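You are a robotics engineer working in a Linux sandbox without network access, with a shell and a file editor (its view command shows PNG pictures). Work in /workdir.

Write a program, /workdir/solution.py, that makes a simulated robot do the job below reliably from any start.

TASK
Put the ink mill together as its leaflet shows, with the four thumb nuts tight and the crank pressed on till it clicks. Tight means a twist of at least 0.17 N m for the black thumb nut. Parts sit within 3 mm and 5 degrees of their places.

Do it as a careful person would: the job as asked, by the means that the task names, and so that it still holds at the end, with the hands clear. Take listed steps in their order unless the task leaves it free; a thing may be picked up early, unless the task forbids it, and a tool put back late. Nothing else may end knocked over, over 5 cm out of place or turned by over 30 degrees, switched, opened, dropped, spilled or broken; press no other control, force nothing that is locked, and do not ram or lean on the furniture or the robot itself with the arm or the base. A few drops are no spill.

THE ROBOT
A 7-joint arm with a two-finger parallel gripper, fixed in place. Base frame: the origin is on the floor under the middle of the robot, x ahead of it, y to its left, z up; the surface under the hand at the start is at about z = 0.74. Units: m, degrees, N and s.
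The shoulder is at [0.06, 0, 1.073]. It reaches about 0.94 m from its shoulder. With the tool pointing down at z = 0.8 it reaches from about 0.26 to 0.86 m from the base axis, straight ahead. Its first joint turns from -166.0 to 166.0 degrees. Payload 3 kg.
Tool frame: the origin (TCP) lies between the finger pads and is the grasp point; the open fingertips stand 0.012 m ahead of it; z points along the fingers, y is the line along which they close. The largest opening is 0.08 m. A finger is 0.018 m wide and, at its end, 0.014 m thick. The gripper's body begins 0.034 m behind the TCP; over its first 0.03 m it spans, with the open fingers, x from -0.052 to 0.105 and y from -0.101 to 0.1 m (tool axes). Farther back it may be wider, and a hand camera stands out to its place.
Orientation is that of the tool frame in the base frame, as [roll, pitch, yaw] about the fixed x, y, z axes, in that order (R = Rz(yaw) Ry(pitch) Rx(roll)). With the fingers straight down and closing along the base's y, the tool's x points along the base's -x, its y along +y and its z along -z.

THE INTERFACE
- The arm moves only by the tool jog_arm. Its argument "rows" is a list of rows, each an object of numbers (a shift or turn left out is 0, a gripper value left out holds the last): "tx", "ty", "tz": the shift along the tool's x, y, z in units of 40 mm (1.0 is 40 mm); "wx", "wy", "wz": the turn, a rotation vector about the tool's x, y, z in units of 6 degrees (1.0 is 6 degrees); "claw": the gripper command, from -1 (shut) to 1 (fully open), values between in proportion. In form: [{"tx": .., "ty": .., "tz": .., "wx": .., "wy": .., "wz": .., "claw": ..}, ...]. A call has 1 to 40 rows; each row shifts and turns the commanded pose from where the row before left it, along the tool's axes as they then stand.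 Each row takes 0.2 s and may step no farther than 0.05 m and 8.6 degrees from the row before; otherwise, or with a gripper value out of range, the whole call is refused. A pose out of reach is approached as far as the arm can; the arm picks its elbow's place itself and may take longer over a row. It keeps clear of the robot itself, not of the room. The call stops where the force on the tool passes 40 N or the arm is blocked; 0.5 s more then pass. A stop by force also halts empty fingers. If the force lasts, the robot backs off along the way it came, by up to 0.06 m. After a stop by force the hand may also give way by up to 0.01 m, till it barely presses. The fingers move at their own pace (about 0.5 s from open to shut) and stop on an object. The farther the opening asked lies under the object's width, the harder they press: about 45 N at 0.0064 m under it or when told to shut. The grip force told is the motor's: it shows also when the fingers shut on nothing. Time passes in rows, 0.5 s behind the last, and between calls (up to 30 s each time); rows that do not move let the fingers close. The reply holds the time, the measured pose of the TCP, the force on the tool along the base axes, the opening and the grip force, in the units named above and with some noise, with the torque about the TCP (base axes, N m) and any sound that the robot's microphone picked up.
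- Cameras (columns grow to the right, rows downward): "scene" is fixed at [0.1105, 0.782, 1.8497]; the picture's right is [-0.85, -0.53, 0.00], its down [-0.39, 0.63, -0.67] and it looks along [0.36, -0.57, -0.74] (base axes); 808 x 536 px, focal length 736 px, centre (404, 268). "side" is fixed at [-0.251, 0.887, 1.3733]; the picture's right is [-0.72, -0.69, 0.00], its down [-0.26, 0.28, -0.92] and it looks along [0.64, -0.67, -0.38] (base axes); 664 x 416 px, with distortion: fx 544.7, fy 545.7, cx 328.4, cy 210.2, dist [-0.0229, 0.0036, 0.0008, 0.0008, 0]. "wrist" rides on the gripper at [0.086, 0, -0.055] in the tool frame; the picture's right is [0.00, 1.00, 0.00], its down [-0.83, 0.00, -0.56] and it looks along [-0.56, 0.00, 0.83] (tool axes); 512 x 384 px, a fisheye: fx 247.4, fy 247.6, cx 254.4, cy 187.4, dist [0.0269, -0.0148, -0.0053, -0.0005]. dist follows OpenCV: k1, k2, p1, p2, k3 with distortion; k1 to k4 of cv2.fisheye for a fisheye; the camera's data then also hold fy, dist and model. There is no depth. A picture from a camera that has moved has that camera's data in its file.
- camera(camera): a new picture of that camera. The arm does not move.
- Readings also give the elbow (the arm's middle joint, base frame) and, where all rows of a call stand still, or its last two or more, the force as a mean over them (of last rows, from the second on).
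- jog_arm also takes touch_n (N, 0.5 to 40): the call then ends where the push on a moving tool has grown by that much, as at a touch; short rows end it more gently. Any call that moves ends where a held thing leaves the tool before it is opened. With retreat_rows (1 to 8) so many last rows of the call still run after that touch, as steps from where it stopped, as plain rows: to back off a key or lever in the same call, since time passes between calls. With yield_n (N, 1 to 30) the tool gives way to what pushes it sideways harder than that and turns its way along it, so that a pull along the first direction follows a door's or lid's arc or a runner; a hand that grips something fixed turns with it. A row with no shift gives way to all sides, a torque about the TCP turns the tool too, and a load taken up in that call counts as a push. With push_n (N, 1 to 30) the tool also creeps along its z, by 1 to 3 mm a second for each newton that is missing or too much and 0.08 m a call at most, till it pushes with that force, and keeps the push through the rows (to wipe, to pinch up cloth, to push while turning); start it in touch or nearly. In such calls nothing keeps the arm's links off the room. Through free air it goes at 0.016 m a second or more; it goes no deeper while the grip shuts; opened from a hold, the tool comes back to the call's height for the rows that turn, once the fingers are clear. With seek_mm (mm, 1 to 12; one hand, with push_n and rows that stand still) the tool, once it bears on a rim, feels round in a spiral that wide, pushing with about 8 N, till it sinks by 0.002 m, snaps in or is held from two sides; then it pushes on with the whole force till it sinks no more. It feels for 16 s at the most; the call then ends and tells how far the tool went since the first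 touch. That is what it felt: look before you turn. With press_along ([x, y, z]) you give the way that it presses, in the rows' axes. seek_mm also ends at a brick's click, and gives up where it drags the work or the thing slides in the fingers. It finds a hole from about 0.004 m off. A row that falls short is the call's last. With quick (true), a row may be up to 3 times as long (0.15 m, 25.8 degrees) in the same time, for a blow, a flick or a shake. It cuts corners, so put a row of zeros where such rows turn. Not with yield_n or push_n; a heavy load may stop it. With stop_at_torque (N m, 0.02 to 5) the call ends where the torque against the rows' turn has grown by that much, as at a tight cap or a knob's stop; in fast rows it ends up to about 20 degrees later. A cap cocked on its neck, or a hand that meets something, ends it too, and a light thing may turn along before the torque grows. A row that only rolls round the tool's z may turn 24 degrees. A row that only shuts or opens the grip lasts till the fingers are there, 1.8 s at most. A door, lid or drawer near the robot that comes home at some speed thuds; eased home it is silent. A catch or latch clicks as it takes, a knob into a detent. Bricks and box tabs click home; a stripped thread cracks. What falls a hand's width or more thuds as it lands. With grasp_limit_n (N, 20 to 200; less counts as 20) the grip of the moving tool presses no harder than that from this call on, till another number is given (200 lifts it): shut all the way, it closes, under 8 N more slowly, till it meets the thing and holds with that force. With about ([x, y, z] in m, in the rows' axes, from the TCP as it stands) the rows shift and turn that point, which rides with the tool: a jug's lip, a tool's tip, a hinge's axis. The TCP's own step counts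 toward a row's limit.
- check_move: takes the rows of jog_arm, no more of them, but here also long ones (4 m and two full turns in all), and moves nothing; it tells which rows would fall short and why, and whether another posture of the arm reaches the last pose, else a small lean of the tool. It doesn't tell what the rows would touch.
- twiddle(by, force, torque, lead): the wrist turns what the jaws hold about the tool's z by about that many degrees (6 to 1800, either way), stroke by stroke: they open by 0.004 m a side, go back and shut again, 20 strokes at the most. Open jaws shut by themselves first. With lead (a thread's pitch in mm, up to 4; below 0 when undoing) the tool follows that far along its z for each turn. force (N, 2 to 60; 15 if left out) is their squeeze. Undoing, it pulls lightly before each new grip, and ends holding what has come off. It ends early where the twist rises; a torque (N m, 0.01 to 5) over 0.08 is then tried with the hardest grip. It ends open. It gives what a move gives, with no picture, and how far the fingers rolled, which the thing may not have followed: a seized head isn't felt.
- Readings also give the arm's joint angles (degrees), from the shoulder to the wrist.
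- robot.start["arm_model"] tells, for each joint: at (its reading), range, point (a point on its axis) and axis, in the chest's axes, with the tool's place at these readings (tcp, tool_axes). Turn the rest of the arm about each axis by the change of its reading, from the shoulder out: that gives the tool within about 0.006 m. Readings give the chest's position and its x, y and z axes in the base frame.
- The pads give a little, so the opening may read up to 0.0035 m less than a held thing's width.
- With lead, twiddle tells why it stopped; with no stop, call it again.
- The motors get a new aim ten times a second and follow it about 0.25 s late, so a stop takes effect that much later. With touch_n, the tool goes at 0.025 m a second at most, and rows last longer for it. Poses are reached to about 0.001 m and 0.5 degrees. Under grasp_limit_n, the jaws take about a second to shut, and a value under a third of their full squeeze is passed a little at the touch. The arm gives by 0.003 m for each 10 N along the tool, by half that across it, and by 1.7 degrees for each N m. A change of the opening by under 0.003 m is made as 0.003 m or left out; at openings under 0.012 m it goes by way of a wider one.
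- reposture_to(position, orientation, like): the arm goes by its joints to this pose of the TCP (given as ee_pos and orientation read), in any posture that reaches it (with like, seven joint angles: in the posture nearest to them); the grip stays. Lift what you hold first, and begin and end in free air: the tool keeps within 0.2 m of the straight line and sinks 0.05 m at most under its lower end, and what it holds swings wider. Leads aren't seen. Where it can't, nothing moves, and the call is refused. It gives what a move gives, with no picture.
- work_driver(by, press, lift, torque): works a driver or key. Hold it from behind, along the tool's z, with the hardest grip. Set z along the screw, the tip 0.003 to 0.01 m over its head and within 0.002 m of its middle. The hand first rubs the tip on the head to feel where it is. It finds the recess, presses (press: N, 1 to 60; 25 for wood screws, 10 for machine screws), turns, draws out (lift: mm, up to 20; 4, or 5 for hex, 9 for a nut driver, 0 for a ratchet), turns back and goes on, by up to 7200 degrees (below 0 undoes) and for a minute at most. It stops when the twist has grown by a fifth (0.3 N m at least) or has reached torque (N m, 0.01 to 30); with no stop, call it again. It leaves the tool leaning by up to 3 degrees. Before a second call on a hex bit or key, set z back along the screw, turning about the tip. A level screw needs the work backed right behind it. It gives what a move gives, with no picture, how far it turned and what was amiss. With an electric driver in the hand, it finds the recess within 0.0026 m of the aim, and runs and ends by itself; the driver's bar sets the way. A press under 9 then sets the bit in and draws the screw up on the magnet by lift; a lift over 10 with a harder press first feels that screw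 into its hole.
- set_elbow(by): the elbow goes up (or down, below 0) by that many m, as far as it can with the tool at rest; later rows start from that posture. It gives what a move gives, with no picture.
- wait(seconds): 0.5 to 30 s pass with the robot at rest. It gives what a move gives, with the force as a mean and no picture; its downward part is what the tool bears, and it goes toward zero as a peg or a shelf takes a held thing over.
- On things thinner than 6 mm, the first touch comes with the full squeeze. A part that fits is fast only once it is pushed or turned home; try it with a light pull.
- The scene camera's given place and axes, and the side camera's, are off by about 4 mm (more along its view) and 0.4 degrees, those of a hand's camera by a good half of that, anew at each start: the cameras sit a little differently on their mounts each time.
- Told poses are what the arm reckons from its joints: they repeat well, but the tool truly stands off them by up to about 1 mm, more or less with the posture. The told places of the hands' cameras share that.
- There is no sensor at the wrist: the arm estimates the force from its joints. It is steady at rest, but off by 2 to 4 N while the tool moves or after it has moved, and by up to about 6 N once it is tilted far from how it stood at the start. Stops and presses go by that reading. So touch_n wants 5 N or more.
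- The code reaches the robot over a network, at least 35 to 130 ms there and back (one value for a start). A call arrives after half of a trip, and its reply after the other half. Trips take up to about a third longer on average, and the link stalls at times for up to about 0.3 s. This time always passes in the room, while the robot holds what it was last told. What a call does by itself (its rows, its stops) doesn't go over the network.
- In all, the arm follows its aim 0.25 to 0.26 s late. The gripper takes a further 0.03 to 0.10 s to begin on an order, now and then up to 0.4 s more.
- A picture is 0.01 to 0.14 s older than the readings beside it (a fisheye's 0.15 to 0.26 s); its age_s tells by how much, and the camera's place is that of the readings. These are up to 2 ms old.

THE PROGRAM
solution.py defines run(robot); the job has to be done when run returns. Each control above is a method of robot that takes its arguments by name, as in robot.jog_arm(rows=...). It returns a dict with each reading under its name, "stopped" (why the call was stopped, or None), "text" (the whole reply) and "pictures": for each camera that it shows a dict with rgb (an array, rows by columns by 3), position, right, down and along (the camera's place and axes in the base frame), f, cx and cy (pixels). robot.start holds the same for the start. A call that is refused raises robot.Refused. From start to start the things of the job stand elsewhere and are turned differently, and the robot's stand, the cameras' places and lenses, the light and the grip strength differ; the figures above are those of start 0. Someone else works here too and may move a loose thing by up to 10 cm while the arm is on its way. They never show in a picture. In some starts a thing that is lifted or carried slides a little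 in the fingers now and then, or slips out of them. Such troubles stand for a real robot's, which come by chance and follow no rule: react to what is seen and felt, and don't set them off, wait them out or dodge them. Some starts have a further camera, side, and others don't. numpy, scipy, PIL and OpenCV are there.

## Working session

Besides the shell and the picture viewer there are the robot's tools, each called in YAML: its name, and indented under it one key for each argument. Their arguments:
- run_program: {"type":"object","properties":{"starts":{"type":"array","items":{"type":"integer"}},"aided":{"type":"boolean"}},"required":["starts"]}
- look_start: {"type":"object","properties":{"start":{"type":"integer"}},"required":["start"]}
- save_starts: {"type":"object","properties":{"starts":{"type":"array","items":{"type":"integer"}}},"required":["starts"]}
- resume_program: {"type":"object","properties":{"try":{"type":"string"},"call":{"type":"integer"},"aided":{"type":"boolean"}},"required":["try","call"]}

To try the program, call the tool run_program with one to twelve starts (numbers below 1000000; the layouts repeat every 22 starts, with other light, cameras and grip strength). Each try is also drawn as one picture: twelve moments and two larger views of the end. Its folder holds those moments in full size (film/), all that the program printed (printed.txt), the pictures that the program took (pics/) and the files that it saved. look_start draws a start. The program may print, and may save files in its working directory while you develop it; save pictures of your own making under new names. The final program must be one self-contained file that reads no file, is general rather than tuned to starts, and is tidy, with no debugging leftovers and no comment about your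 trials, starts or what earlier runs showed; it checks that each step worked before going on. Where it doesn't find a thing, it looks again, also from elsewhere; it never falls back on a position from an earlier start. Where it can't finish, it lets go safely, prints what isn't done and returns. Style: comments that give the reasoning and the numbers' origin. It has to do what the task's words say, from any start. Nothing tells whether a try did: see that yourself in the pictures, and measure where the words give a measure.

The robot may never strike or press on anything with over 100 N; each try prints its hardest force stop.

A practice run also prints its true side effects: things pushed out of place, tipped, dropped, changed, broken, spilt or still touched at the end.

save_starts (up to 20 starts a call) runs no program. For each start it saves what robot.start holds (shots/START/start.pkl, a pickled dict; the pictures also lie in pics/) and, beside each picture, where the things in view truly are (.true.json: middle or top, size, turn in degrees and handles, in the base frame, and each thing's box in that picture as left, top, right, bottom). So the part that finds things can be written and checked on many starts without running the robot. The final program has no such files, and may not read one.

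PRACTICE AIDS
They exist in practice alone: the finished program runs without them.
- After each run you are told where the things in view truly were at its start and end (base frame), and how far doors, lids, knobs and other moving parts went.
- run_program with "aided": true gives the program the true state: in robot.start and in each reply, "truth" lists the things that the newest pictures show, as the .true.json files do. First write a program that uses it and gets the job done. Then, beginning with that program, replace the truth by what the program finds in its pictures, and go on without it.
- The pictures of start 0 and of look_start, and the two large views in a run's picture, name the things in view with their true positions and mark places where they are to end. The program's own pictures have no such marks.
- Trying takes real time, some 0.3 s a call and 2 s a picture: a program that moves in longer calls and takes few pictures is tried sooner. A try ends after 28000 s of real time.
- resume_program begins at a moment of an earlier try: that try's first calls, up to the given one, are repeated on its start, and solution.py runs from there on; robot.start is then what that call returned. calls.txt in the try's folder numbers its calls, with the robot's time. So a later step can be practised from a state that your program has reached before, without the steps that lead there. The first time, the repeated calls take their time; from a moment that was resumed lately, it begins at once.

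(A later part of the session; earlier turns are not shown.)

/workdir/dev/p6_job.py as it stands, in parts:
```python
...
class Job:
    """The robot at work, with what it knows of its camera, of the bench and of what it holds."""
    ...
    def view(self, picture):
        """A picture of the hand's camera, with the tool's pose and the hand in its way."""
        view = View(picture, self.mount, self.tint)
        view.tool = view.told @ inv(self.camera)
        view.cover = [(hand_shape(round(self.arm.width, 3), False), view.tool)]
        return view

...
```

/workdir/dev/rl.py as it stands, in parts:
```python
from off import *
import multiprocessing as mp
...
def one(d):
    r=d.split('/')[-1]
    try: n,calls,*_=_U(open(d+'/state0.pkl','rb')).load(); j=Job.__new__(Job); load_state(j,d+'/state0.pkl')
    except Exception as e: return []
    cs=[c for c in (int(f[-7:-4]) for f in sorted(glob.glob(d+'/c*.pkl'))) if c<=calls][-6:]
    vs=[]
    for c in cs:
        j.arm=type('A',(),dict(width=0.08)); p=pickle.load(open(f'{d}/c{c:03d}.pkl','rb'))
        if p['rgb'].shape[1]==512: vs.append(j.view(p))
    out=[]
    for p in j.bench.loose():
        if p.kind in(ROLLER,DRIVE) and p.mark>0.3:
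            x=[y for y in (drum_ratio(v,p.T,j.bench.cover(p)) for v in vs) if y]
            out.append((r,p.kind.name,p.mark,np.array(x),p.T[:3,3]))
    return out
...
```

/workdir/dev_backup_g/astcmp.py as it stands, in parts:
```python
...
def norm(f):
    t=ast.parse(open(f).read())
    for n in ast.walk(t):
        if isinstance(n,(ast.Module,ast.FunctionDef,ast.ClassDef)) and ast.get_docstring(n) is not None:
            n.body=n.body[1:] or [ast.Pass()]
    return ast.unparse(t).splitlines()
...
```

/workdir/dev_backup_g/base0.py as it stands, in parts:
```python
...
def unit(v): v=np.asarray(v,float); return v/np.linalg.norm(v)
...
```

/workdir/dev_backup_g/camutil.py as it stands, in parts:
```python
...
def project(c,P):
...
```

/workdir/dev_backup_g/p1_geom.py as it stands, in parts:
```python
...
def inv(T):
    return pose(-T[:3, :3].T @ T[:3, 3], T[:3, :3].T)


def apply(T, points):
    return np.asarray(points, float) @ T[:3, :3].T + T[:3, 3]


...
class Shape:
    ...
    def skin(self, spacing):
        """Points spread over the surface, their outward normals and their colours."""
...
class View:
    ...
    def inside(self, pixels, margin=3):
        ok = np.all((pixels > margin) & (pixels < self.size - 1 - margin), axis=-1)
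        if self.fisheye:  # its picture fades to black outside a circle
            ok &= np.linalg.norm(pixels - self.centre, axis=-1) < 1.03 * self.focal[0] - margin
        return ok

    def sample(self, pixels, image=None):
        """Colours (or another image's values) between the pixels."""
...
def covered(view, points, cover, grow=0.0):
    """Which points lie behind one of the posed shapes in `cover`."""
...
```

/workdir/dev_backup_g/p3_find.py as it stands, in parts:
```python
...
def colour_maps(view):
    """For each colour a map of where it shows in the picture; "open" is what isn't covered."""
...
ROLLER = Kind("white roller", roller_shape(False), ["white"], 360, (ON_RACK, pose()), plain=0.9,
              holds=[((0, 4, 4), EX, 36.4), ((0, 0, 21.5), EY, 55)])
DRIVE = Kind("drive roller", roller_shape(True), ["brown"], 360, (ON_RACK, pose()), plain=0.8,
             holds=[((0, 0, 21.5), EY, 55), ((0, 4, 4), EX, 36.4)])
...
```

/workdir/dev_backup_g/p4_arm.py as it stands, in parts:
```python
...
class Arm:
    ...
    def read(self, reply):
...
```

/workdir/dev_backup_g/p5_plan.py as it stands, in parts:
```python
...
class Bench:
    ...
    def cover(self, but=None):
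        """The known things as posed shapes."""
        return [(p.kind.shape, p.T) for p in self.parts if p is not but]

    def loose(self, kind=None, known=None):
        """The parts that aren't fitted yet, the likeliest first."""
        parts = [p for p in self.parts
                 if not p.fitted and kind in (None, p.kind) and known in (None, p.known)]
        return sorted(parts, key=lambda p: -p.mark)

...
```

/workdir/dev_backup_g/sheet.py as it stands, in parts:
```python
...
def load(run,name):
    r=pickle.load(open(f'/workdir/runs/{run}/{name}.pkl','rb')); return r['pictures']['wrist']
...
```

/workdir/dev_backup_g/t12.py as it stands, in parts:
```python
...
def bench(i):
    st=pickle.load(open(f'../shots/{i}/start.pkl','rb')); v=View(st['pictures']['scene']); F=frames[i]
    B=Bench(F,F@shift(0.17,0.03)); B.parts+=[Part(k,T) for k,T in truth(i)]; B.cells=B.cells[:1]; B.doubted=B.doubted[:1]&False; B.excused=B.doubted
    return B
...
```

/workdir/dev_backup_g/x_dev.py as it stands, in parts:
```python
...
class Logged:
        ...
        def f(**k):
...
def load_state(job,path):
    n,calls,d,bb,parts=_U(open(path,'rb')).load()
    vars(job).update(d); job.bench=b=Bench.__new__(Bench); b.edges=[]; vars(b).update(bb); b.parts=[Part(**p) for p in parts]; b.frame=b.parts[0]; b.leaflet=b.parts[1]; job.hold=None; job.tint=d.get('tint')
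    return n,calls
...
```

```bash
cd /workdir/dev && sed -n 1,330p p6_job.py
```

```text
# ---------------------------------------------------------------- the job

OVERHEAD = 0.32  # over the table: the hand is clear of the leaflet, the tallest thing
ROUND = (-90, 0, 90, 180)  # spins of the hand that take its camera round a place
TRIES = 16  # for one seat; standing a fallen part up may take several
SEATED = 2.3 * MM  # the 3 mm that the task allows, less what a picture is good to
TIGHT = 0.17  # N m, by the task
PRESS = 30  # N: the most that a push fit takes, by the task
LEAD, THREAD = 1.0 * MM, 6 * 360  # the studs are M6: a nut sinks 1 mm a turn, and has 6 mm to go

# More spreads for `fit`.
AS_TAKEN = (1.5 * MM, 0.5 * MM, 1 * MM, 0.005, 0.005, 0.01)  # in the tool's axes
SLID = (5 * MM, 0.5 * MM, 5 * MM, 0.015, 0.2, 0.02)  # the pads fix all but three freedoms
NEARLY_THERE = (2 * MM, 2 * MM, 1.5 * MM, 0.003, 0.003, 0.005)  # the arm's own errors
IN_SEAT = (1 * MM, 1 * MM, 3 * MM, 0.03, 0.03, 0.03)  # in the mill's axes
ON_AXLE = (1.5 * MM, 3 * MM, 1.5 * MM, 0.03, 0.3, 0.03)


class Trouble(Exception):
    """A step didn't work."""


class Job:
    """The robot at work, with what it knows of its camera, of the bench and of what it holds."""

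    def __init__(self, robot):
        self.robot, self.arm = robot, Arm(robot)
        self.camera = inv(self.arm.T) @ View(robot.start["pictures"]["wrist"]).told
        self.mount, self.tint, self.bench = pose(), None, None
        self.hold = None  # the plan by which a part is held
        self.hold_width, self.as_taken = 0.0, None  # the jaws' width then, and its pose in them

    # ------------------------------------------------------------ looking and going

    def view(self, picture):
        """A picture of the hand's camera, with the tool's pose and the hand in its way."""
        view = View(picture, self.mount, self.tint)
        view.tool = view.told @ inv(self.camera)
        view.cover = [(hand_shape(round(self.arm.width, 3), False), view.tool)]
        return view

    def picture(self, camera="wrist"):
        return self.robot.camera(camera=camera)["pictures"][camera]

    def look(self):
        return self.view(self.picture())

    def look_from(self, stops):
        """Views from those of the poses that the empty hand can get to."""
        views = []
        for T in stops:
            with contextlib.suppress(Trouble):
                self.go(T, WIDEST)
                views.append(self.look())
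        return views

    def go(self, T, opening=None):
        """Takes the hand to T, over and round everything on the table.

        It goes slowly, by feel, where something unknown may stand or has just stopped it.
        """
        arm, bench = self.arm, self.bench
        for stops in range(2):
            if not alike(arm.T, T, *NEARBY):
                arm.raise_elbow()
            width = max(arm.width, opening or 0)
            if (poses := bench.route(arm.T, T, width, self.hold)) is None:
                raise Trouble("there is no free way for the hand")
            wary = stops or bench.is_far(T) or bench.hits(T, width) > 5
            arrived = arm.follow(poses, opening, **(WARY if wary else {}))
            self.check_grip()
            if arrived or alike(arm.T, T, 5 * MM, 3):
                return
            if "left the tool" not in arm.text:
                arm.untangle()
        raise Trouble("the arm was stopped on its way")

    # ------------------------------------------------------------ finding the parts

    def overviews(self):
        """Pictures of the whole table: those of the start, then new ones."""
        yield View(self.robot.start["pictures"]["scene"])
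        yield self.view(self.robot.start["pictures"]["wrist"])
        for bearing in (0, -30, 30, -55, 55):
            self.arm.swing(0.45, bearing, OVERHEAD, **WARY)
            yield self.look()
            yield View(self.picture("scene"))

    def locate(self):
        """Finds the frame and the leaflet, calibrates the hand's camera and finds the parts."""
        for view in self.overviews():
            for _, _, frame in detect([FRAME], [view], [])[:1]:
                self.arm.swing(*polar(frame @ DOWN)[:2], OVERHEAD)
                if pictures := self.circle():
                    wide = self.look_from(self.bench.overlooks(0))
                    self.tint = np.median([table_tint(v) for v in wide], axis=0)
                    views, bench = [self.view(p) for p in pictures] + wide, self.bench
                    bench.edges = table_edges(views, self.tint, bench.frame.T, bench.cover())
                    note("edges", [apply(inv(self.bench.frame.T), e[:3, 3])[:2] for e in self.bench.edges])  #DEV
                    self.take_stock(views)
                    return bench.carve(View(self.robot.start["pictures"]["scene"]))
        raise Trouble("the frame and its leaflet aren't to be seen")

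    def circle(self):
        """Pictures from four sides of the frame under the hand, if they show it and its leaflet."""
        for mark, _, frame in detect([FRAME], [self.look()], [])[:1]:
            note("from above", mark, polar(frame @ DOWN)[:2], polar(self.arm.T)[:2])  #DEV
            pictures = []
            for spin in ROUND:
                self.arm.swing(*polar(frame @ DOWN)[:2], 0.15, spin)  # 5 cm clear of the studs
                pictures.append(self.picture())
            hands = [self.view(p).cover for p in pictures]
            # From afar the frame looks much the same when it is turned end for end.
            turned = about(apply(frame, FRAME.middle), turn(EZ, 180)) @ frame
            mount, frame, support = max((calibrate(pictures, T, hands) for T in (frame, turned)),
                                        key=lambda found: found[2])
            note("calibrated", numbers(mount), support)  #DEV
            if support > 0.45:  # many of the frame's edges are green on green and can't be seen
                self.mount = mount
                leaflet, support = find_leaflet([self.view(p) for p in pictures], frame)
                note("leaflet", support, (inv(frame) @ leaflet)[:2, 3])  #DEV
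                if support > 0.6:
                    self.bench = Bench(frame, leaflet)
                    return pictures
        return []

    def take_stock(self, views, fallen=False, on_mill=None):
        """Strikes out loose parts that are gone from their places and looks for those that lack.

        The kind `on_mill` is sought on top of the mill as well.
        """
        bench = self.bench
        for part in bench.loose():
            cover = bench.cover(part)
            sights = {v: part.kind.likeness(v, part.T, cover) for v in views
                      if np.linalg.norm(v.eye - part.T[:3, 3]) < 0.35}
            shares = {v: share for v, (share, seen) in sights.items() if seen > 0.6}
            # A long part that has been pushed along itself still shows in half of its old place.
            if (max(shares.values(), default=1) < 0.7
                    and examine(part.kind, list(shares), part.T, cover)[1] < FAINT):
                note("gone", part.kind.name, part.mark, list(shares.values()), apply(inv(bench.frame.T), part.T[:3, 3]))  #DEV
                bench.parts.remove(part)
        sure = [p for p in bench.parts if p.known or p.mark > SURE]
        lacking = [kind for kind, n in WANTED.items() if sum(p.kind is kind for p in sure) < n]
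        cover = [(p.kind.shape, p.T) for p in sure]
        finds = detect(lacking, views, cover, fallen)
        if on_mill in lacking and views:
            finds += detect_on_mill(on_mill, views, bench.frame.T, cover)
        for mark, kind, T in finds:
            note("found", kind.name, mark, apply(inv(bench.frame.T), T[:3, 3]), kind.tilt(T))  #DEV
            rivals = [p for p in bench.loose() if overlap(kind, T, p.kind.shape, p.T)]
            if bench.inside_edges(apply(T, kind.middle)) < 0.025:
                continue  # the table's bright edge looks like a bar
            if mark > max([SURE if bench.is_far(T) else LIKELY] + [p.mark for p in rivals]):
                # From above both sides of the guard look alike; only one has the gears' recess.
                known = mark > SURE and not fallen and kind is not GUARD
                bench.parts = [p for p in bench.parts if p not in rivals]
                bench.parts.append(Part(kind, T, mark, known))
        for view in views:
            bench.carve(view)

    def study(self, part):
        """Settles the doubt about a find by close views; a false one is struck out."""
        views, cover = self.look_from(self.bench.viewpoints(part)), self.bench.cover(part)
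        before = part.mark
        part.T, part.mark = identify(part.kind, views, part.T, cover)
        for k, view in enumerate(views): sketch(f"study{k}", view, [(part.kind.shape, part.T)], cover)  #DEV
        note("studied", part.kind.name, part.mark, part.kind.tilt(part.T), part.T[2, :3])  #DEV
        part.studied, part.known = True, part.mark > 0.9 * SURE or before > SURE
        if part.mark < LIKELY:
            self.bench.parts.remove(part)

    def find(self, kind, number):
        """Sees to it that so many loose parts of a kind are known, if they can be found.

        It looks all over the table and the mill before it makes do with a doubtful one.
        """
        bench = self.bench

        def lacking():
            return max(0, number - len(bench.loose(kind, known=True)))

        for stops, on_mill in ((None, None), (bench.overlooks(0), None),
                               (bench.above(bench.frame.T, ROUND), kind),
                               (bench.overlooks(180), None), (bench.overlooks(90), None)):
            if stops and lacking():
                self.take_stock(self.look_from(stops), True, on_mill)
            for part in [p for p in bench.loose(kind, known=False) if not p.studied][:3]:
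                if lacking():
                    self.study(part)
        for part in bench.loose(kind, known=False)[:lacking()]:
            part.known = True

    def miss(self, part, why):
        """Gives up what was known of a part's place and looks for it anew, first under the hand."""
        note("MISS", why)  #DEV
        self.hold = None
        self.bench.parts.remove(part)
        number = len(self.bench.loose(part.kind, known=True)) + 1
        self.take_stock(self.look_from(self.bench.above(self.arm.T, [0])), fallen=True)
        self.find(part.kind, number)
        raise Trouble(why)

    # ------------------------------------------------------------ taking a part

    def choose(self, seat):
        """A plan for the part that goes into the seat most easily, or for one that hems it in."""
        bench, kind = self.bench, seat.kind
        self.find(kind, 1)
        left = WANTED[kind] - sum(p.kind is kind and p.fitted for p in bench.parts)
        parts = bench.loose(kind, known=True)[:left]
        if not parts:
            raise Trouble("none is to be seen")
        # One that has fallen against the mill would be in the others' way.
        plan = bench.plan([p for p in parts if bench.on_mill(p)], seat) or bench.plan(parts, seat)
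        if plan and not plan.part.surveyed and (
                plan.cost > AWKWARD or plan.part.failed or bench.hits(plan.grip, plan.opening)):
            # What stands close by looks larger than it is, till it has been seen from all sides.
            plan.part.surveyed = True
            note("survey", plan.cost, bench.hits(plan.grip, plan.opening))  #DEV
            self.take_stock(self.look_from(bench.above(plan.part.T, ROUND)))
            return self.choose(seat)
        if plan := plan or bench.make_way(parts[0], seat):
            return plan
        self.miss(parts[0], "the hand can't get at it")  # a new look may show it otherwise

    def approach(self, seat, plan):
        """Hovers over the part and looks, till the planned grip is right under the hand."""
        part, studied = plan.part, False
        for _ in range(5):
            hover = raised(plan.grip, HOVER)
            self.go(hover, plan.opening)
            view, cover = self.look(), self.bench.cover(part)
            T, mark = examine(part.kind, [view], part.T, cover, WIDE)
            # Parallel edges can catch a fit, so it also starts a little nearer and farther.
            ahead = 2.5 * MM * unit((T[:3, 3] - view.eye) * (1, 1, 0))
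            T, mark = max((examine(part.kind, [view], pose(k * ahead) @ T, cover, (3, 2, 2))
                           for k in (0, -1, 1)), key=lambda found: found[1])
            note("close look", part.kind.name, mark, numbers(inv(part.T) @ T))  #DEV
            sketch("near", view, [(part.kind.shape, T)], cover)  #DEV
            if mark < FAINT:
                self.miss(part, "it isn't where it was")
            # Every second grip that fails puts in doubt how the part lies.
            clear = studied or mark > 0.9 * SURE and len(part.failed) % 2 == 0
            if mark > LIKELY:
                part.T, part.mark = T, mark
            if not clear:
                self.study(part)
                studied = True
            self.take_stock([view])
            plan = part in self.bench.parts and self.bench.plan([part], seat, near=plan.grip)
            if not plan:
                raise Trouble("the hand can't get at it")
            if clear and alike(raised(plan.grip, HOVER), hover, 0.013, 12):  # one step of lean
                return plan
        raise Trouble("it can't be made out")

    def seize(self, plan):
        """Goes down from above a grip and shuts the jaws on the part."""
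        arm = self.arm
        note("take", plan.cost, plan.rest is None, plan.width, plan.opening, polar(plan.grip), "skew", gap(plan.grip @ plan.in_hand, plan.part.T)[1], plan.in_hand[:3, 3] / MM)  #DEV
        arm.move(raised(plan.grip, HOVER - 0.01), opening=plan.opening)
        blocked = not arm.feel(plan.grip, 0.005) and arm.T[2, 3] > plan.grip[2, 3] + 3 * MM
        if not blocked:
            arm.grip(0)
        note("gripped", arm.width, numbers(inv(plan.grip) @ arm.T))  #DEV
        # The pads give by up to 3.5 mm; a skewed part keeps the jaws a little wider.
        widest = max(plan.width + 3 * MM, plan.opening - 6 * MM)
        if blocked or not max(plan.width - 4 * MM, MM) < arm.width < widest:
            arm.grip(plan.opening)
            arm.move(raised(plan.grip, HOVER))
            raise Trouble("the fingers don't get hold of it")
        in_hand = inv(arm.T) @ plan.grip @ plan.in_hand
        in_hand[1, 3] = plan.in_hand[1, 3]  # the jaws have centred it
        self.hold = dataclasses.replace(plan, cost=0, grip=arm.T, in_hand=in_hand)
        self.hold_width, self.as_taken = arm.width, in_hand

    def check_grip(self):
        """The jaws shut much farther when the part is gone than when it only settles in them."""
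        if self.hold and self.arm.width < max(self.hold_width - 6 * MM, 0.4 * self.hold_width):
            self.miss(self.hold.part, "it slipped out of the fingers")

    def check_hold(self, view):
        """Measures how the part sits in the jaws, where it may slide. Tells if that is clear."""
        self.check_grip()
        part, cover = self.hold.part, self.bench.cover(self.hold.part)

        def tried(in_hand, spread, reaches):
            T, support = fit(part.kind.shape, [view], view.tool @ in_hand,
                             spread, reaches, cover, view.tool)
            # Colours count for little here: the part is in the hand's shadow.
            support *= min(1, 0.7 + 0.4 * part.kind.likeness(view, T, cover)[0])
            # A fit that lies in one of the pads, or not between them, has caught the wrong edges.
            outside = not on_pads(part.kind, inv(view.tool) @ T, 0, 1)
            aside = abs((inv(view.tool) @ T - self.as_taken)[1, 3])
            return support - 0.1 * max(0, aside / MM - 1.5) - 0.3 * outside, T

        mark, T = tried(self.hold.in_hand, AS_TAKEN, (4, 3, 2))
        if mark < 0.85:  # starts are spread over the pads, a fit's reach apart
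            slides = [shift(x * MM, 0, z * MM) @ turn(EY, a) @ self.as_taken
                      for x in (0, -7, 7) for z in (0, 6, 12) for a in (0, -15, 15)]
            if part.kind is HOPPER:  # its round rim can also roll between the pads
                slides += [self.hold.in_hand @ turn(EZ, a) for a in range(-16, 17, 4)]
            found = [tried(slide, SLID, (10, 6, 4, 3, 2)) for slide in (self.hold.in_hand, *slides)]
            # Of fits that are about as good, the one that has slid least is the likeliest.
            other, slid = max(found, key=lambda f: f[0] - 0.004 / MM * np.linalg.norm(
                (inv(view.tool) @ f[1] @ inv(self.as_taken))[:3, 3]))
            # More freedom always fits a little better. But after a jam a slide is to be expected.
            note("or slid", mark, other, numbers(inv(view.tool) @ slid @ inv(self.hold.in_hand)), "SLID" * bool(other > max(mark + (0.04 if part.jams else 0.12), 0.5)))  #DEV
            if other > max(mark + (0.04 if part.jams else 0.12), 0.5):
                mark, T = other, slid
        note("in hand", self.arm.width, mark, numbers(inv(view.tool) @ T @ inv(self.hold.in_hand)))  #DEV
        part.T, self.hold.in_hand = T, inv(view.tool) @ T
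        sketch("held", view, [(part.kind.shape, T)], cover)  #DEV
        return mark > 0.5

    # ------------------------------------------------------------ putting it down

    def let_go(self, opening):
        """Opens and backs out along the fingers, since these may reach in under the part."""
        self.hold.part.T, self.hold = self.arm.T @ self.hold.in_hand, None
        self.arm.grip(opening)
        self.arm.move(self.arm.T @ shift(z=-0.045), 0.01)

    def put_down(self, plan):
        """Sets the held part on the table as planned, by feel."""
        part, arm = plan.part, self.arm
        self.go(raised(plan.goal @ inv(self.hold.in_hand), 0.03))
```

```bash
cd /workdir/dev && sed -n 330,600p p6_job.py
```

```text
        self.go(raised(plan.goal @ inv(self.hold.in_hand), 0.03))
        self.check_hold(self.look())
        T = plan.goal @ inv(self.hold.in_hand)
        spare = apply(T, hand_shape(plan.opening).corners)[:, 2].min() - TABLE_Z
        arm.feel(raised(T, -min(spare, 0.004)), 0.003)
        self.check_grip()
        self.let_go(plan.opening)
        part.T, part.jams, part.failed, part.surveyed = plan.rest, 0, [], False
        self.study(part)
        part.detours += part.kind.tilt(part.T) < 20

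    def frame_in(self, view):
        """The frame's pose as this picture has it, which takes in the arm's own errors here."""
        bench = self.bench
        T, support = fit(FRAME.shape, [view], bench.frame.T, NEARLY_THERE, NARROW,
                         bench.cover(bench.frame), pose(view.tool[:3, 3]))
        note("frame", support, numbers(inv(bench.frame.T) @ T))  #DEV
        return T if support > 0.4 else bench.frame.T

    def line_up(self, seat, goal):
        """Brings the held part before its seat. Gives the seat's pose as it is seen from there."""
        bench, place = self.bench, goal
        before = seat.before(bench.frame.T, seat.entry + LINE_UP)
        for _ in range(3):
            self.go(before @ place @ inv(self.hold.in_hand))
            view = self.look()
            clear = self.check_hold(view)
            place = self.frame_in(view) @ inv(bench.frame.T) @ goal
            if clear and alike(before @ place @ inv(self.hold.in_hand), self.arm.T, 3 * MM, 2):
                break
            if not (clear and bench.direct(seat, [self.hold])):
                self.hold.part.jams += 1
                raise Trouble("it has slid in the fingers")
        return place

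    def ease_in(self, seat, place):
        """Moves the held part into its seat by feel. Tells whether it went as far as it should."""
        arm, frame = self.arm, self.bench.frame.T
        way, home = frame[:3, :3] @ seat.way, place @ inv(self.hold.in_hand)

        def left():
            return way @ (home - arm.T)[:3, 3] / MM - seat.short

        # It stops just outside the fit to take out the arm's lag, then aims a little beyond home.
        # If it bears on a rim, it feels round for the opening.
        mouth, arm.clicks = seat.before(frame, seat.entry + 2.5) @ home, 0
        if arm.feel(mouth) or left() < seat.entry - seat.short + 4.5:
            arm.settle(mouth)
            arm.feel(seat.before(frame, seat.short or -2) @ home, 0.003)
            note("felt", left(), numbers(inv(home) @ arm.T), arm.force)  #DEV
            self.check_grip()
            if left() > max(2, seat.proud + 1):
                arm.press(way, PRESS if seat.kind is CRANK else 8, seek_mm=3)
                note("sought", left(), numbers(inv(home) @ arm.T), arm.force)  #DEV
        self.check_grip()
        # A part that is in its narrow fit can't be far aside, and it sinks the last bit by itself.
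        aside = np.linalg.norm(cross(way, (home - arm.T)[:3, 3]))
        return left() < max(seat.proud + 2, 3.5) and aside < 6 * MM

    def is_fast(self, seat):
        """Tries the held part with a light pull of 8 N, twice the force reading's error."""
        start = self.arm.T
        free = self.arm.feel(seat.before(self.bench.frame.T, 5) @ start, MM, 8)
        self.arm.move(start, 0.002)
        self.check_grip()
        note("pulled", free)  #DEV
        return not free

    def click(self, seat):
        """Presses the crank home. Tells whether it was heard to click, or else bears a pull."""
        for reach in (3, 2, 2):
            if not self.arm.clicks:
                self.arm.press(self.bench.frame.T[:3, :3] @ seat.way, PRESS, seek_mm=reach)
                self.check_grip()
        return self.arm.clicks > 0 or self.is_fast(seat)

    def screw(self, seat, place):
        """Runs the nut that is held on its stud down, stroke by stroke. Tells whether it holds."""
        arm, nut = self.arm, self.hold.part
        # The hand may be 3 mm off the stud, and a finger that brushed the nut would turn it back.
        opening = self.hold.width + 2 * 7 * MM

        def over(spin, left):
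            """The tool over the nut while that has so many degrees left to go."""
            # The fingertips end at the head's lower rim, so that they sweep well over the bar.
            T = raised(place, NUT_BOSS * MM + FINGERTIP + max(left, 0) / 360 * LEAD)
            return from_polar((*polar(T @ DOWN)[:3], 0, 0, spin))

        def free(spin):
            return self.bench.room(over(spin, 0), opening, nut) > 1.5 * MM

        def regrip(width):
            """Goes back for a new stroke, following the thread to half a stroke ahead."""
            start, stopped = over(first, left - (first - last) / 2), arm.stopped
            arm.grip(opening)
            if stopped:  # the hand may have been drawn aside, and it has to turn round the nut
                arm.move(pose(start[:3, 3], arm.T[:3, :3]), 0.005)
            arm.roll(polar(arm.T)[5] - first)
            arm.move(start, 0.005)
            arm.grip(width)
            if arm.width < self.hold_width - 1.5 * MM:
                self.miss(nut, "it fell off its stud")

        def mean_twist(width):
            """Each move leaves the reading off by some 0.1 N m, so it is the mean of many."""
            regrip(width)
            twists, centre = [], arm.T[:3, 3]
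            for _ in range(20):
                arm.roll(min(5, (first - last) / 20))
                twists.append(arm.twist)
                if np.linalg.norm(arm.T[:3, 3] - centre) > 5 * MM:
                    note("DRAWN ASIDE")  #DEV
                    return np.nan  # a finger has caught on something: this isn't the nut's twist
            note("twists", width, np.mean(twists[4:]), np.array(twists).round(2))  #DEV
            return np.mean(twists[4:])  # the first steps only wind up the pads and the arm

        # A stroke is as long as the hand has room between the mill, the leaflet and the other nuts.
        first = max(itertools.takewhile(free, range(0, 171, 10)), default=30)
        last = min(itertools.takewhile(free, range(0, -91, -10)), default=-30)
        # The thread is started before the nut is let go. It may sit off the tool's axis till then.
        stroke = np.arange(7, max(polar(arm.T)[5] - last, 10), 7)
        arm.follow([about(place[:3, 3], turn(EZ, -a)) @ arm.T for a in stroke])
        left = THREAD - stroke[-1]
        while left > 0:
            regrip(self.hold_width - 2 * MM)  # about 20 N
            arm.roll(min(first - last, left), 20 if left > 0.15 * THREAD else 8)  # slowly at last
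            left -= first - last
        # With the hardest grip the pads slip well over the twist that is asked for, and before the
        # thread strips. The same stroke with open jaws tells what the reading is without a load.
        for _ in range(12):
            idle = mean_twist(opening)
            if mean_twist(0) - idle > TIGHT:
                return True
        print("A thumb nut may not be tight.")
        return self.is_fast(seat)

    def fasten(self, seat, place):
        """Screws or clicks the held part home, if it needs that. Tells whether it worked."""
        if seat.kind is NUT:
            return self.screw(seat, place)
        return seat.kind is not CRANK or self.click(seat)

    def seated(self, part, seat, goal, views):
        """How much of the part these views show in or over its seat, and how far it stands out."""
        bench, frame = self.bench, self.bench.frame.T
        for view in views:  # the part is judged against the frame in the same picture
            view.T = frame @ inv(self.frame_in(view)) @ view.T
        # The crank swings down on its axle once it is let go.
        spread, swings = (ON_AXLE, range(-90, 91, 30)) if part.kind is CRANK else (IN_SEAT, [None])
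        axes, found = pose(goal[:3, 3], frame[:3, :3]), []
        for mm, swing in itertools.product(np.arange(0, seat.entry + 4, 4), swings):
            T = seat.before(frame, mm) @ (goal if swing is None else axes @ turn(EY, swing))
            T, support = fit(part.kind.shape, views, T, spread, NARROW, bench.cover(part), axes)
            out = (frame[:3, :3] @ seat.way) @ (goal - T)[:3, 3]
            found.append((support - 0.1 * (out > SEATED), out, T))
        support, out, part.T = max(found, key=lambda f: f[0])
        note("seated", support, out / MM, part.kind.likeness(views[0], part.T, bench.cover(part)), numbers(inv(goal) @ part.T), "PROUD" * bool(out > SEATED))  #DEV
        sketch("in", views[0], [(part.kind.shape, part.T)], bench.cover(part))  #DEV
        return support, out

    def inspect(self, part, seat, goal):
        """Whether the part is seen to sit right down. A doubt is settled from two more sides."""
        support, out = self.seated(part, seat, goal, [self.look()])
        if support < 0.6 or out > SEATED:
            if views := self.look_from(self.bench.viewpoints(part)):
                support, out = self.seated(part, seat, goal, views)
        return support > 0.5 and out < SEATED

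    def put_in(self, seat, goal):
        """Puts the held part into its seat and checks it. One that sits badly is taken again."""
        part, arm, frame = self.hold.part, self.arm, self.bench.frame.T
        place = self.line_up(seat, goal)
        home = self.ease_in(seat, place) and self.fasten(seat, place)
        while home:
            opening = self.hold.width + 2 * RELEASE
            again = dataclasses.replace(self.hold, grip=arm.T, opening=opening)
            self.let_go(opening)
            if part.kind is CRANK:
                self.robot.wait(seconds=5)  # till it has stopped swinging
            part.faults += not (good := self.inspect(part, seat, goal))
            if good or part.faults > 3:
                if not good:
                    print(f"The {part.kind.name} feels home but doesn't look it.")
                part.fitted = True
                part.T = part.T if part.kind is CRANK else goal
                return
            self.go(raised(again.grip, HOVER), opening)
            self.seize(dataclasses.replace(again, in_hand=inv(again.grip) @ part.T))
            home = seat.proud > 0 and self.is_fast(seat) and self.fasten(seat, place)
        arm.move(seat.before(frame, seat.entry + 8) @ arm.T, 0.004)
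        part.jams += 1
        raise Trouble("it doesn't go in")

    def fell_in(self, seat):
        """Whether a part that slipped has dropped right into the seat, and needs nothing more."""
        bench = self.bench
        for part, goal in itertools.product(bench.loose(seat.kind), seat.poses(bench.frame.T)):
            if not seat.proud and overlap(seat.kind, part.T, seat.kind.shape, goal, 0.4):
                if self.inspect(part, seat, goal):
                    part.T, part.fitted = goal, True
                return part.fitted
        return False

    def fill(self, seat):
        """Gets a part into the seat, by way of a better place on the table where that is needed."""
        bench, why, idle = self.bench, "it took too many tries", 0
        for _ in range(TRIES):
            plan = None
            try:
                if not self.hold:
                    if self.fell_in(seat):
                        return
                    plan = self.choose(seat)
                    plan = self.approach(seat, plan)
                    self.seize(plan)
                    self.arm.move(raised(self.arm.T, 0.04), 0.012)
                    self.check_hold(self.look())
                part = self.hold.part
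                if part.kind is seat.kind and part.jams < 2 and (
                        direct := bench.direct(seat, [self.hold])):
                    return self.put_in(seat, direct.goal)
                self.set_aside(seat)
            except (Trouble, self.robot.Refused) as trouble:
                note("TROUBLE", trouble)  #DEV
                why = trouble
                if plan and not self.hold:
                    plan.part.failed.append(plan.grip)
                idle += not (plan or self.hold)  # there wasn't even a plan to try
                if idle > 3:
                    break
        raise Trouble(f"{seat.kind.name}: {why}")

    def set_aside(self, seat):
        """Puts the held part on a free spot, or else back where it was taken from."""
        back = self.hold.goal if self.hold.rest is not None else self.hold.grip @ self.hold.in_hand
        self.put_down(self.bench.aside(seat, [self.hold])
                      or dataclasses.replace(self.hold, goal=back, rest=back))

    def withdraw(self, seat):
        """Puts down what is still held and takes the hand well clear of the mill."""
        with contextlib.suppress(Trouble, self.robot.Refused):
            if self.hold:
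                self.set_aside(seat)
        with contextlib.suppress(Trouble, self.robot.Refused):
            if self.hold:  # it is lowered where it is, till it bears on something
                self.arm.feel(raised(self.arm.T, TABLE_Z + 0.015 - self.arm.T[2, 3]))
                self.let_go(self.hold.opening)
            if self.bench:
                self.go(from_polar((0.45, polar(self.arm.T)[1], TABLE_Z + 0.28, 0, 0, 0)), WIDEST)


def run(robot):
    robot = Logged(robot)  #DEV
    job, steps = Job(robot), leaflet_steps()
    if experiment(job, steps):  #DEV
        return  #DEV
    try:
        if not restore(job, steps):  #DEV
            job.locate()  #UNDENT
        while steps:
            store(job, 19 - len(steps))  #DEV
            job.fill(steps[0])
            steps.pop(0)
    except (Trouble, robot.Refused) as trouble:
        print(f"Stopped ({trouble}). Not fitted:", ", ".join(seat.kind.name for seat in steps))
    job.withdraw(steps[0] if steps else None)
```

```bash
cd /workdir/dev && sed -i 's/^from off import \*/from off import *\nimport off/; s/_U(open/off._U(open/' rl.py && ls /workdir/runs | tail -40 | tr '\n' ' '; time python rl.py
```

```text
032_start106 032_start107 032_start89 032_start90 032_start91 032_start92 032_start93 032_start95 032_start96 032_start97 032_start98 032_start99 033_start98 034_start98 035_start98 036_start100 036_start101 036_start102 036_start103 036_start104 036_start105 036_start108 036_start109 036_start110 036_start111 036_start112 036_start113 037_start110 038_start114 038_start115 038_start116 038_start117 038_start118 038_start119 038_start120 038_start121 038_start122 038_start123 038_start124 038_start125 multiprocessing.pool.RemoteTraceback: 
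"""
Traceback (most recent call last):
  File "/workdir/dev/rl.py", line 22, in one
    j.arm=type('A',(),dict(width=0.08)); p=pickle.load(open(f'{d}/c{c:03d}.pkl','rb'))
                                                       ~~~~^^^^^^^^^^^^^^^^^^^^^^^^^^
FileNotFoundError: [Errno 2] No such file or directory: '/workdir/runs/022_start21/c001.pkl'
"""

The above exception was the direct cause of the following exception:

Traceback (most recent call last):
  File "/workdir/dev/rl.py", line 32, in <module>
    with mp.Pool(2) as P: R=sum(P.map(one,ds),[])
                                ~~~~~^^^^^^^^
FileNotFoundError: [Errno 2] No such file or directory: '/workdir/runs/022_start21/c001.pkl'

real	0m3.514s
user	0m5.604s
sys	0m1.057s
```

```bash
cd /workdir/dev && python - <<'E'
s=open('rl.py').read()
s=s.replace("cs=[c for c in (int(f[-7:-4]) for f in sorted(glob.glob(d+'/c*.pkl'))) if c<=calls][-6:]","cs=sorted(c for c in (int(os.path.basename(f)[1:-4]) for f in glob.glob(d+'/c*.pkl')) if c<=calls)[-6:]")
open('rl.py','w').write(s)
E
time python rl.py; python - <<'E'
import pickle,numpy as np
R=pickle.load(open('/workdir/dev/rl.pkl','rb'))
np.set_printoptions(precision=2,suppress=True,linewidth=170)
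for k in ('white roller','drive roller'):
    x=np.array([np.median(r[3][:,:3],axis=0) for r in R if r[1]==k and len(r[3])])
    print(k,len(x),sum(1 for r in R if r[1]==k and not len(r[3])))
    for j in range(3): print('  ',np.percentile(x[:,j],[0,1,5,25,50,75,95,99,100]))
    a=np.concatenate([r[3] for r in R if r[1]==k and len(r[3])]); print('  single',np.percentile(a[:,0],[0,1,5,25,50,75,95,99,100]))
for r in R:
    if '119' in r[0]: print(r[:3],r[3].T)
E
```

```text
96 288
white roller 192 0
   [1.03 1.76 1.94 2.09 2.2  2.3  2.59 2.94 3.01]
   [0.95 1.17 1.25 1.46 1.69 1.76 1.88 1.91 1.99]
   [0.54 0.55 0.58 0.67 0.73 0.78 0.84 0.9  0.93]
  single [1.02 1.34 1.59 1.98 2.23 2.43 2.81 3.81 4.38]
drive roller 96 0
   [0.91 0.93 0.99 1.04 1.1  1.15 1.32 1.71 6.95]
   [0.7  0.7  0.74 0.78 0.83 0.9  0.94 0.99 1.06]
   [0.16 0.57 0.62 0.68 0.73 0.77 0.89 0.92 0.93]
  single [0.62 0.71 0.83 0.96 1.1  1.2  1.45 1.91 6.95]
('038_start119', 'white roller', np.float64(0.9689792594822324)) [[2.15 2.2  2.47 2.45]
 [1.89 1.33 1.9  2.03]
 [0.92 0.62 0.79 0.87]
 [0.33 0.43 0.36 0.24]]
('038_start119', 'white roller', np.float64(0.7937659136175548)) [[2.09 2.58 2.24]
 [1.75 1.77 1.98]
 [0.83 0.72 0.85]
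 [0.38 0.45 0.28]]
('038_start119', 'white roller', np.float64(0.56286492524557)) [[1.02 1.32 1.03]
 [0.87 0.95 0.99]
 [0.9  0.76 0.93]
 [0.35 0.4  0.25]]
real	0m5.352s
user	0m8.669s
sys	0m1.617s
```

```bash
cd /workdir/dev && python - <<'E'
import pickle,numpy as np
R=pickle.load(open('/workdir/dev/rl.pkl','rb'))
np.set_printoptions(precision=2,suppress=True,linewidth=170)
for r in R:
    m=np.median(r[3],axis=0)
    if (r[1][0]=='d' and (m[0]>1.3 or m[1]>0.97)) or (r[1][0]=='w' and (m[0]<1.85 or m[1]<1.25)): print(r[0],r[1],round(r[2],2),'ratio',r[3][:,0],'V',r[3][:,1],'d',r[3][:,3])
for k in ('white roller','drive roller'):
    print(k,np.percentile([r[2] for r in R if r[1]==k],[0,1,5,25,50,100]))
E
```

```text
020_start25 drive roller 0.6 ratio [1.18 1.43 1.73 0.98] V [0.91 0.84 0.94 0.96] d [0.35 0.49 0.39 0.25]
020_start30 white roller 0.64 ratio [3.17 2.26 2.31 2.1  2.3  2.3 ] V [1.67 1.02 1.14 1.15 1.33 1.77] d [0.37 0.53 0.66 0.54 0.48 0.3 ]
020_start33 white roller 0.64 ratio [1.66 1.72 1.74 2.43 2.43] V [1.2  1.08 1.07 1.39 1.98] d [0.4  0.7  0.57 0.48 0.3 ]
020_start36 drive roller 0.48 ratio [0.83 1.43 1.7 ] V [0.75 0.94 1.05] d [0.36 0.45 0.28]
020_start40 drive roller 0.55 ratio [1.   1.27 2.04 1.55] V [0.9  0.85 0.93 0.92] d [0.35 0.48 0.39 0.25]
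026_start55 white roller 0.84 ratio [1.59 1.84 1.78 2.33 2.33] V [1.23 1.23 1.02 1.47 2.06] d [0.4  0.7  0.56 0.48 0.3 ]
026_start58 drive roller 0.35 ratio [1.23 1.  ] V [1.03 0.93] d [0.4 0.3]
026_start62 drive roller 0.67 ratio [0.98 1.09 1.93 1.53] V [0.85 0.78 0.95 0.96] d [0.35 0.48 0.39 0.26]
026_start64 white roller 0.74 ratio [1.51 1.28 1.6  2.08 2.7  2.24] V [1.17 0.94 1.3  1.17 1.5  1.76] d [0.4  0.57 0.7  0.58 0.5  0.31]
026_start65 white roller 0.81 ratio [1.71 1.26 1.72 2.16 2.87 2.37] V [1.34 0.76 0.97 1.06 1.64 2.  ] d [0.39 0.56 0.69 0.56 0.48 0.3 ]
029_start70 white roller 0.75 ratio [1.76 1.75 1.63 2.33 2.53] V [1.26 1.06 1.   1.42 1.96] d [0.39 0.68 0.56 0.49 0.31]
029_start77 white roller 0.83 ratio [1.55 1.76 1.87 2.47 2.4 ] V [1.13 1.09 0.96 1.35 2.  ] d [0.4  0.7  0.57 0.48 0.3 ]
032_start106 drive roller 0.65 ratio [1.01 1.39 1.9  1.45] V [0.88 0.8  0.91 0.94] d [0.35 0.48 0.39 0.25]
032_start91 drive roller 0.74 ratio [1.25 1.45 1.7  1.02] V [0.92 0.86 0.92 0.99] d [0.35 0.48 0.39 0.25]
032_start99 white roller 0.77 ratio [1.6  1.6  1.77 2.32 2.57] V [1.19 1.08 1.08 1.4  2.03] d [0.39 0.7  0.56 0.48 0.3 ]
036_start108 white roller 0.84 ratio [1.57 1.34 1.66 2.27 3.02 2.34] V [1.19 0.89 1.02 1.29 1.63 1.87] d [0.4  0.57 0.7  0.57 0.5  0.31]
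038_start114 drive roller 0.56 ratio [6.95] V [1.06] d [0.47]
038_start119 white roller 0.56 ratio [1.02 1.32 1.03] V [0.87 0.95 0.99] d [0.35 0.4  0.25]
038_start121 white roller 0.76 ratio [1.57 1.75 2.12 2.22 2.41] V [1.17 1.12 1.07 1.34 1.97] d [0.4  0.7  0.57 0.48 0.31]
038_start123 white roller 0.62 ratio [1.52 1.59 1.97 2.36] V [1.18 1.1  1.4  1.75] d [0.39 0.58 0.51 0.32]
white roller [0.52 0.55 0.59 0.71 0.77 0.97]
drive roller [0.35 0.36 0.48 0.56 0.65 0.9 ]
```

```bash
cd /workdir/dev && cat > rl2.py <<'E'
from off import *
import off, multiprocessing as mp
def top(v,T,cover):
    k=ROLLER; eye=apply(inv(T),v.eye); pick=np.flatnonzero(k.colours=='white')
    pick=pick[k.normals[pick]@T[2,:3]>0.75]
    facing=np.sum(unit(eye-k.skin[pick])*k.normals[pick],axis=1); pick=pick[facing>0.3]
    if len(pick)<25: return None
    world=apply(T,k.skin[pick]); px=v.project(world)
    ok=v.inside(px)&~covered(v,world,[*cover,*v.cover])
    px=px[ok]
    if len(px)<60: return None
    colour_maps(v); V=v.sample(px,v.hsv)[:,2]
    return (*np.percentile(V,[20,50,80,97]), np.linalg.norm(v.eye-T[:3,3]))
def one(d):
    r=d.split('/')[-1]; out=[]
    try: j=Job.__new__(Job); n,calls=load_state(j,d+'/state0.pkl')
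    except Exception as e: return []
    allc=sorted(int(os.path.basename(f)[1:-4]) for f in glob.glob(d+'/c*.pkl'))
    def views(cs):
        vs=[]
        for c in cs:
            j.arm=type('A',(),dict(width=0.08)); p=pickle.load(open(f'{d}/c{c:03d}.pkl','rb'))
            if p['rgb'].shape[1]==512: vs.append(j.view(p))
        return vs
    vs=views([c for c in allc if c<=calls][-6:])
    for p in j.bench.loose():
        if p.kind in(ROLLER,DRIVE) and p.mark>0.3:
            x=[y for y in (top(v,p.T,j.bench.cover(p)) for v in vs) if y]
            if x: out.append((r,p.kind.name,'over',np.array(x)))
    for step in (7,8,9):
        try: n,calls=load_state(j,d+f'/state{step}.pkl')
        except Exception: continue
        vs=views([c for c in allc if c>calls][:1])
        for p in j.bench.loose():
            if p.kind in(ROLLER,DRIVE) and p.mark>0.3:
                x=[y for y in (top(v,p.T,j.bench.cover(p)) for v in vs) if y]
                if x: out.append((r,p.kind.name,'near',np.array(x)))
    return out
if __name__=='__main__':
    ds=[d for d in sorted(glob.glob('/workdir/runs/0[23]*_start*')) if os.path.exists(d+'/state0.pkl') and d.split('/')[-1][:3] in('020','022','026','029','030','032','036','038')]
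    with mp.Pool(2) as P: R=sum(P.map(one,ds),[])
    for w in ('over','near'):
      for k in ('white roller','drive roller'):
        a=np.array([r[3][np.argmin(r[3][:,4])] for r in R if r[1]==k and r[2]==w and '119' not in r[0]]); print(w,k,len(a))
        for j in range(4): print('   ',np.percentile(a[:,j],[0,1,5,25,50,75,95,99,100]))
    for r in R:
        if '119' in r[0]: print(r[:3],r[3][np.argmin(r[3][:,4])])
E
python rl2.py
```

```text
over white roller 189
    [1.56 1.6  1.67 1.82 1.89 1.95 2.01 2.04 2.05]
    [1.74 1.81 1.89 1.98 2.03 2.07 2.12 2.15 2.17]
    [1.83 1.92 1.98 2.06 2.11 2.16 2.24 2.27 2.29]
    [1.94 1.98 2.06 2.13 2.19 2.26 2.37 2.42 2.45]
over drive roller 96
    [0.53 0.84 0.89 0.95 1.   1.02 1.05 1.06 1.06]
    [0.8  0.95 0.98 1.03 1.06 1.08 1.1  1.12 1.13]
    [1.02 1.05 1.08 1.11 1.15 1.19 1.27 1.28 1.35]
    [1.12 1.13 1.17 1.23 1.34 1.44 1.62 1.82 1.9 ]
near white roller 280
    [1.   1.15 1.35 1.46 1.6  1.73 1.91 1.98 2.01]
    [1.21 1.39 1.5  1.73 1.85 1.93 2.05 2.12 2.14]
    [1.33 1.43 1.59 1.84 1.99 2.07 2.17 2.24 2.48]
    [1.42 1.51 1.66 1.94 2.12 2.21 2.34 2.42 2.62]
near drive roller 285
    [0.52 0.73 0.79 0.87 0.94 0.99 1.04 1.06 1.13]
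    [0.69 0.78 0.87 0.96 1.03 1.08 1.15 1.22 1.32]
    [0.76 0.87 0.93 1.06 1.12 1.24 1.37 1.44 1.55]
    [0.86 0.91 0.98 1.12 1.27 1.54 1.73 1.85 1.95]
('038_start119', 'white roller', 'over') [1.81 2.08 2.18 2.29 0.24]
('038_start119', 'white roller', 'over') [1.76 2.05 2.17 2.22 0.28]
('038_start119', 'white roller', 'over') [0.96 1.07 1.21 1.41 0.25]
('038_start119', 'white roller', 'near') [1.44 1.71 1.91 1.99 0.18]
('038_start119', 'white roller', 'near') [1.63 1.94 2.3  2.47 0.14]
('038_start119', 'white roller', 'near') [0.89 1.32 1.48 1.67 0.15]
('038_start119', 'white roller', 'near') [1.61 1.89 2.11 2.25 0.14]
('038_start119', 'white roller', 'near') [0.91 0.99 1.28 1.43 0.15]
('038_start119', 'white roller', 'near') [0.97 1.01 1.03 1.06 0.35]
```

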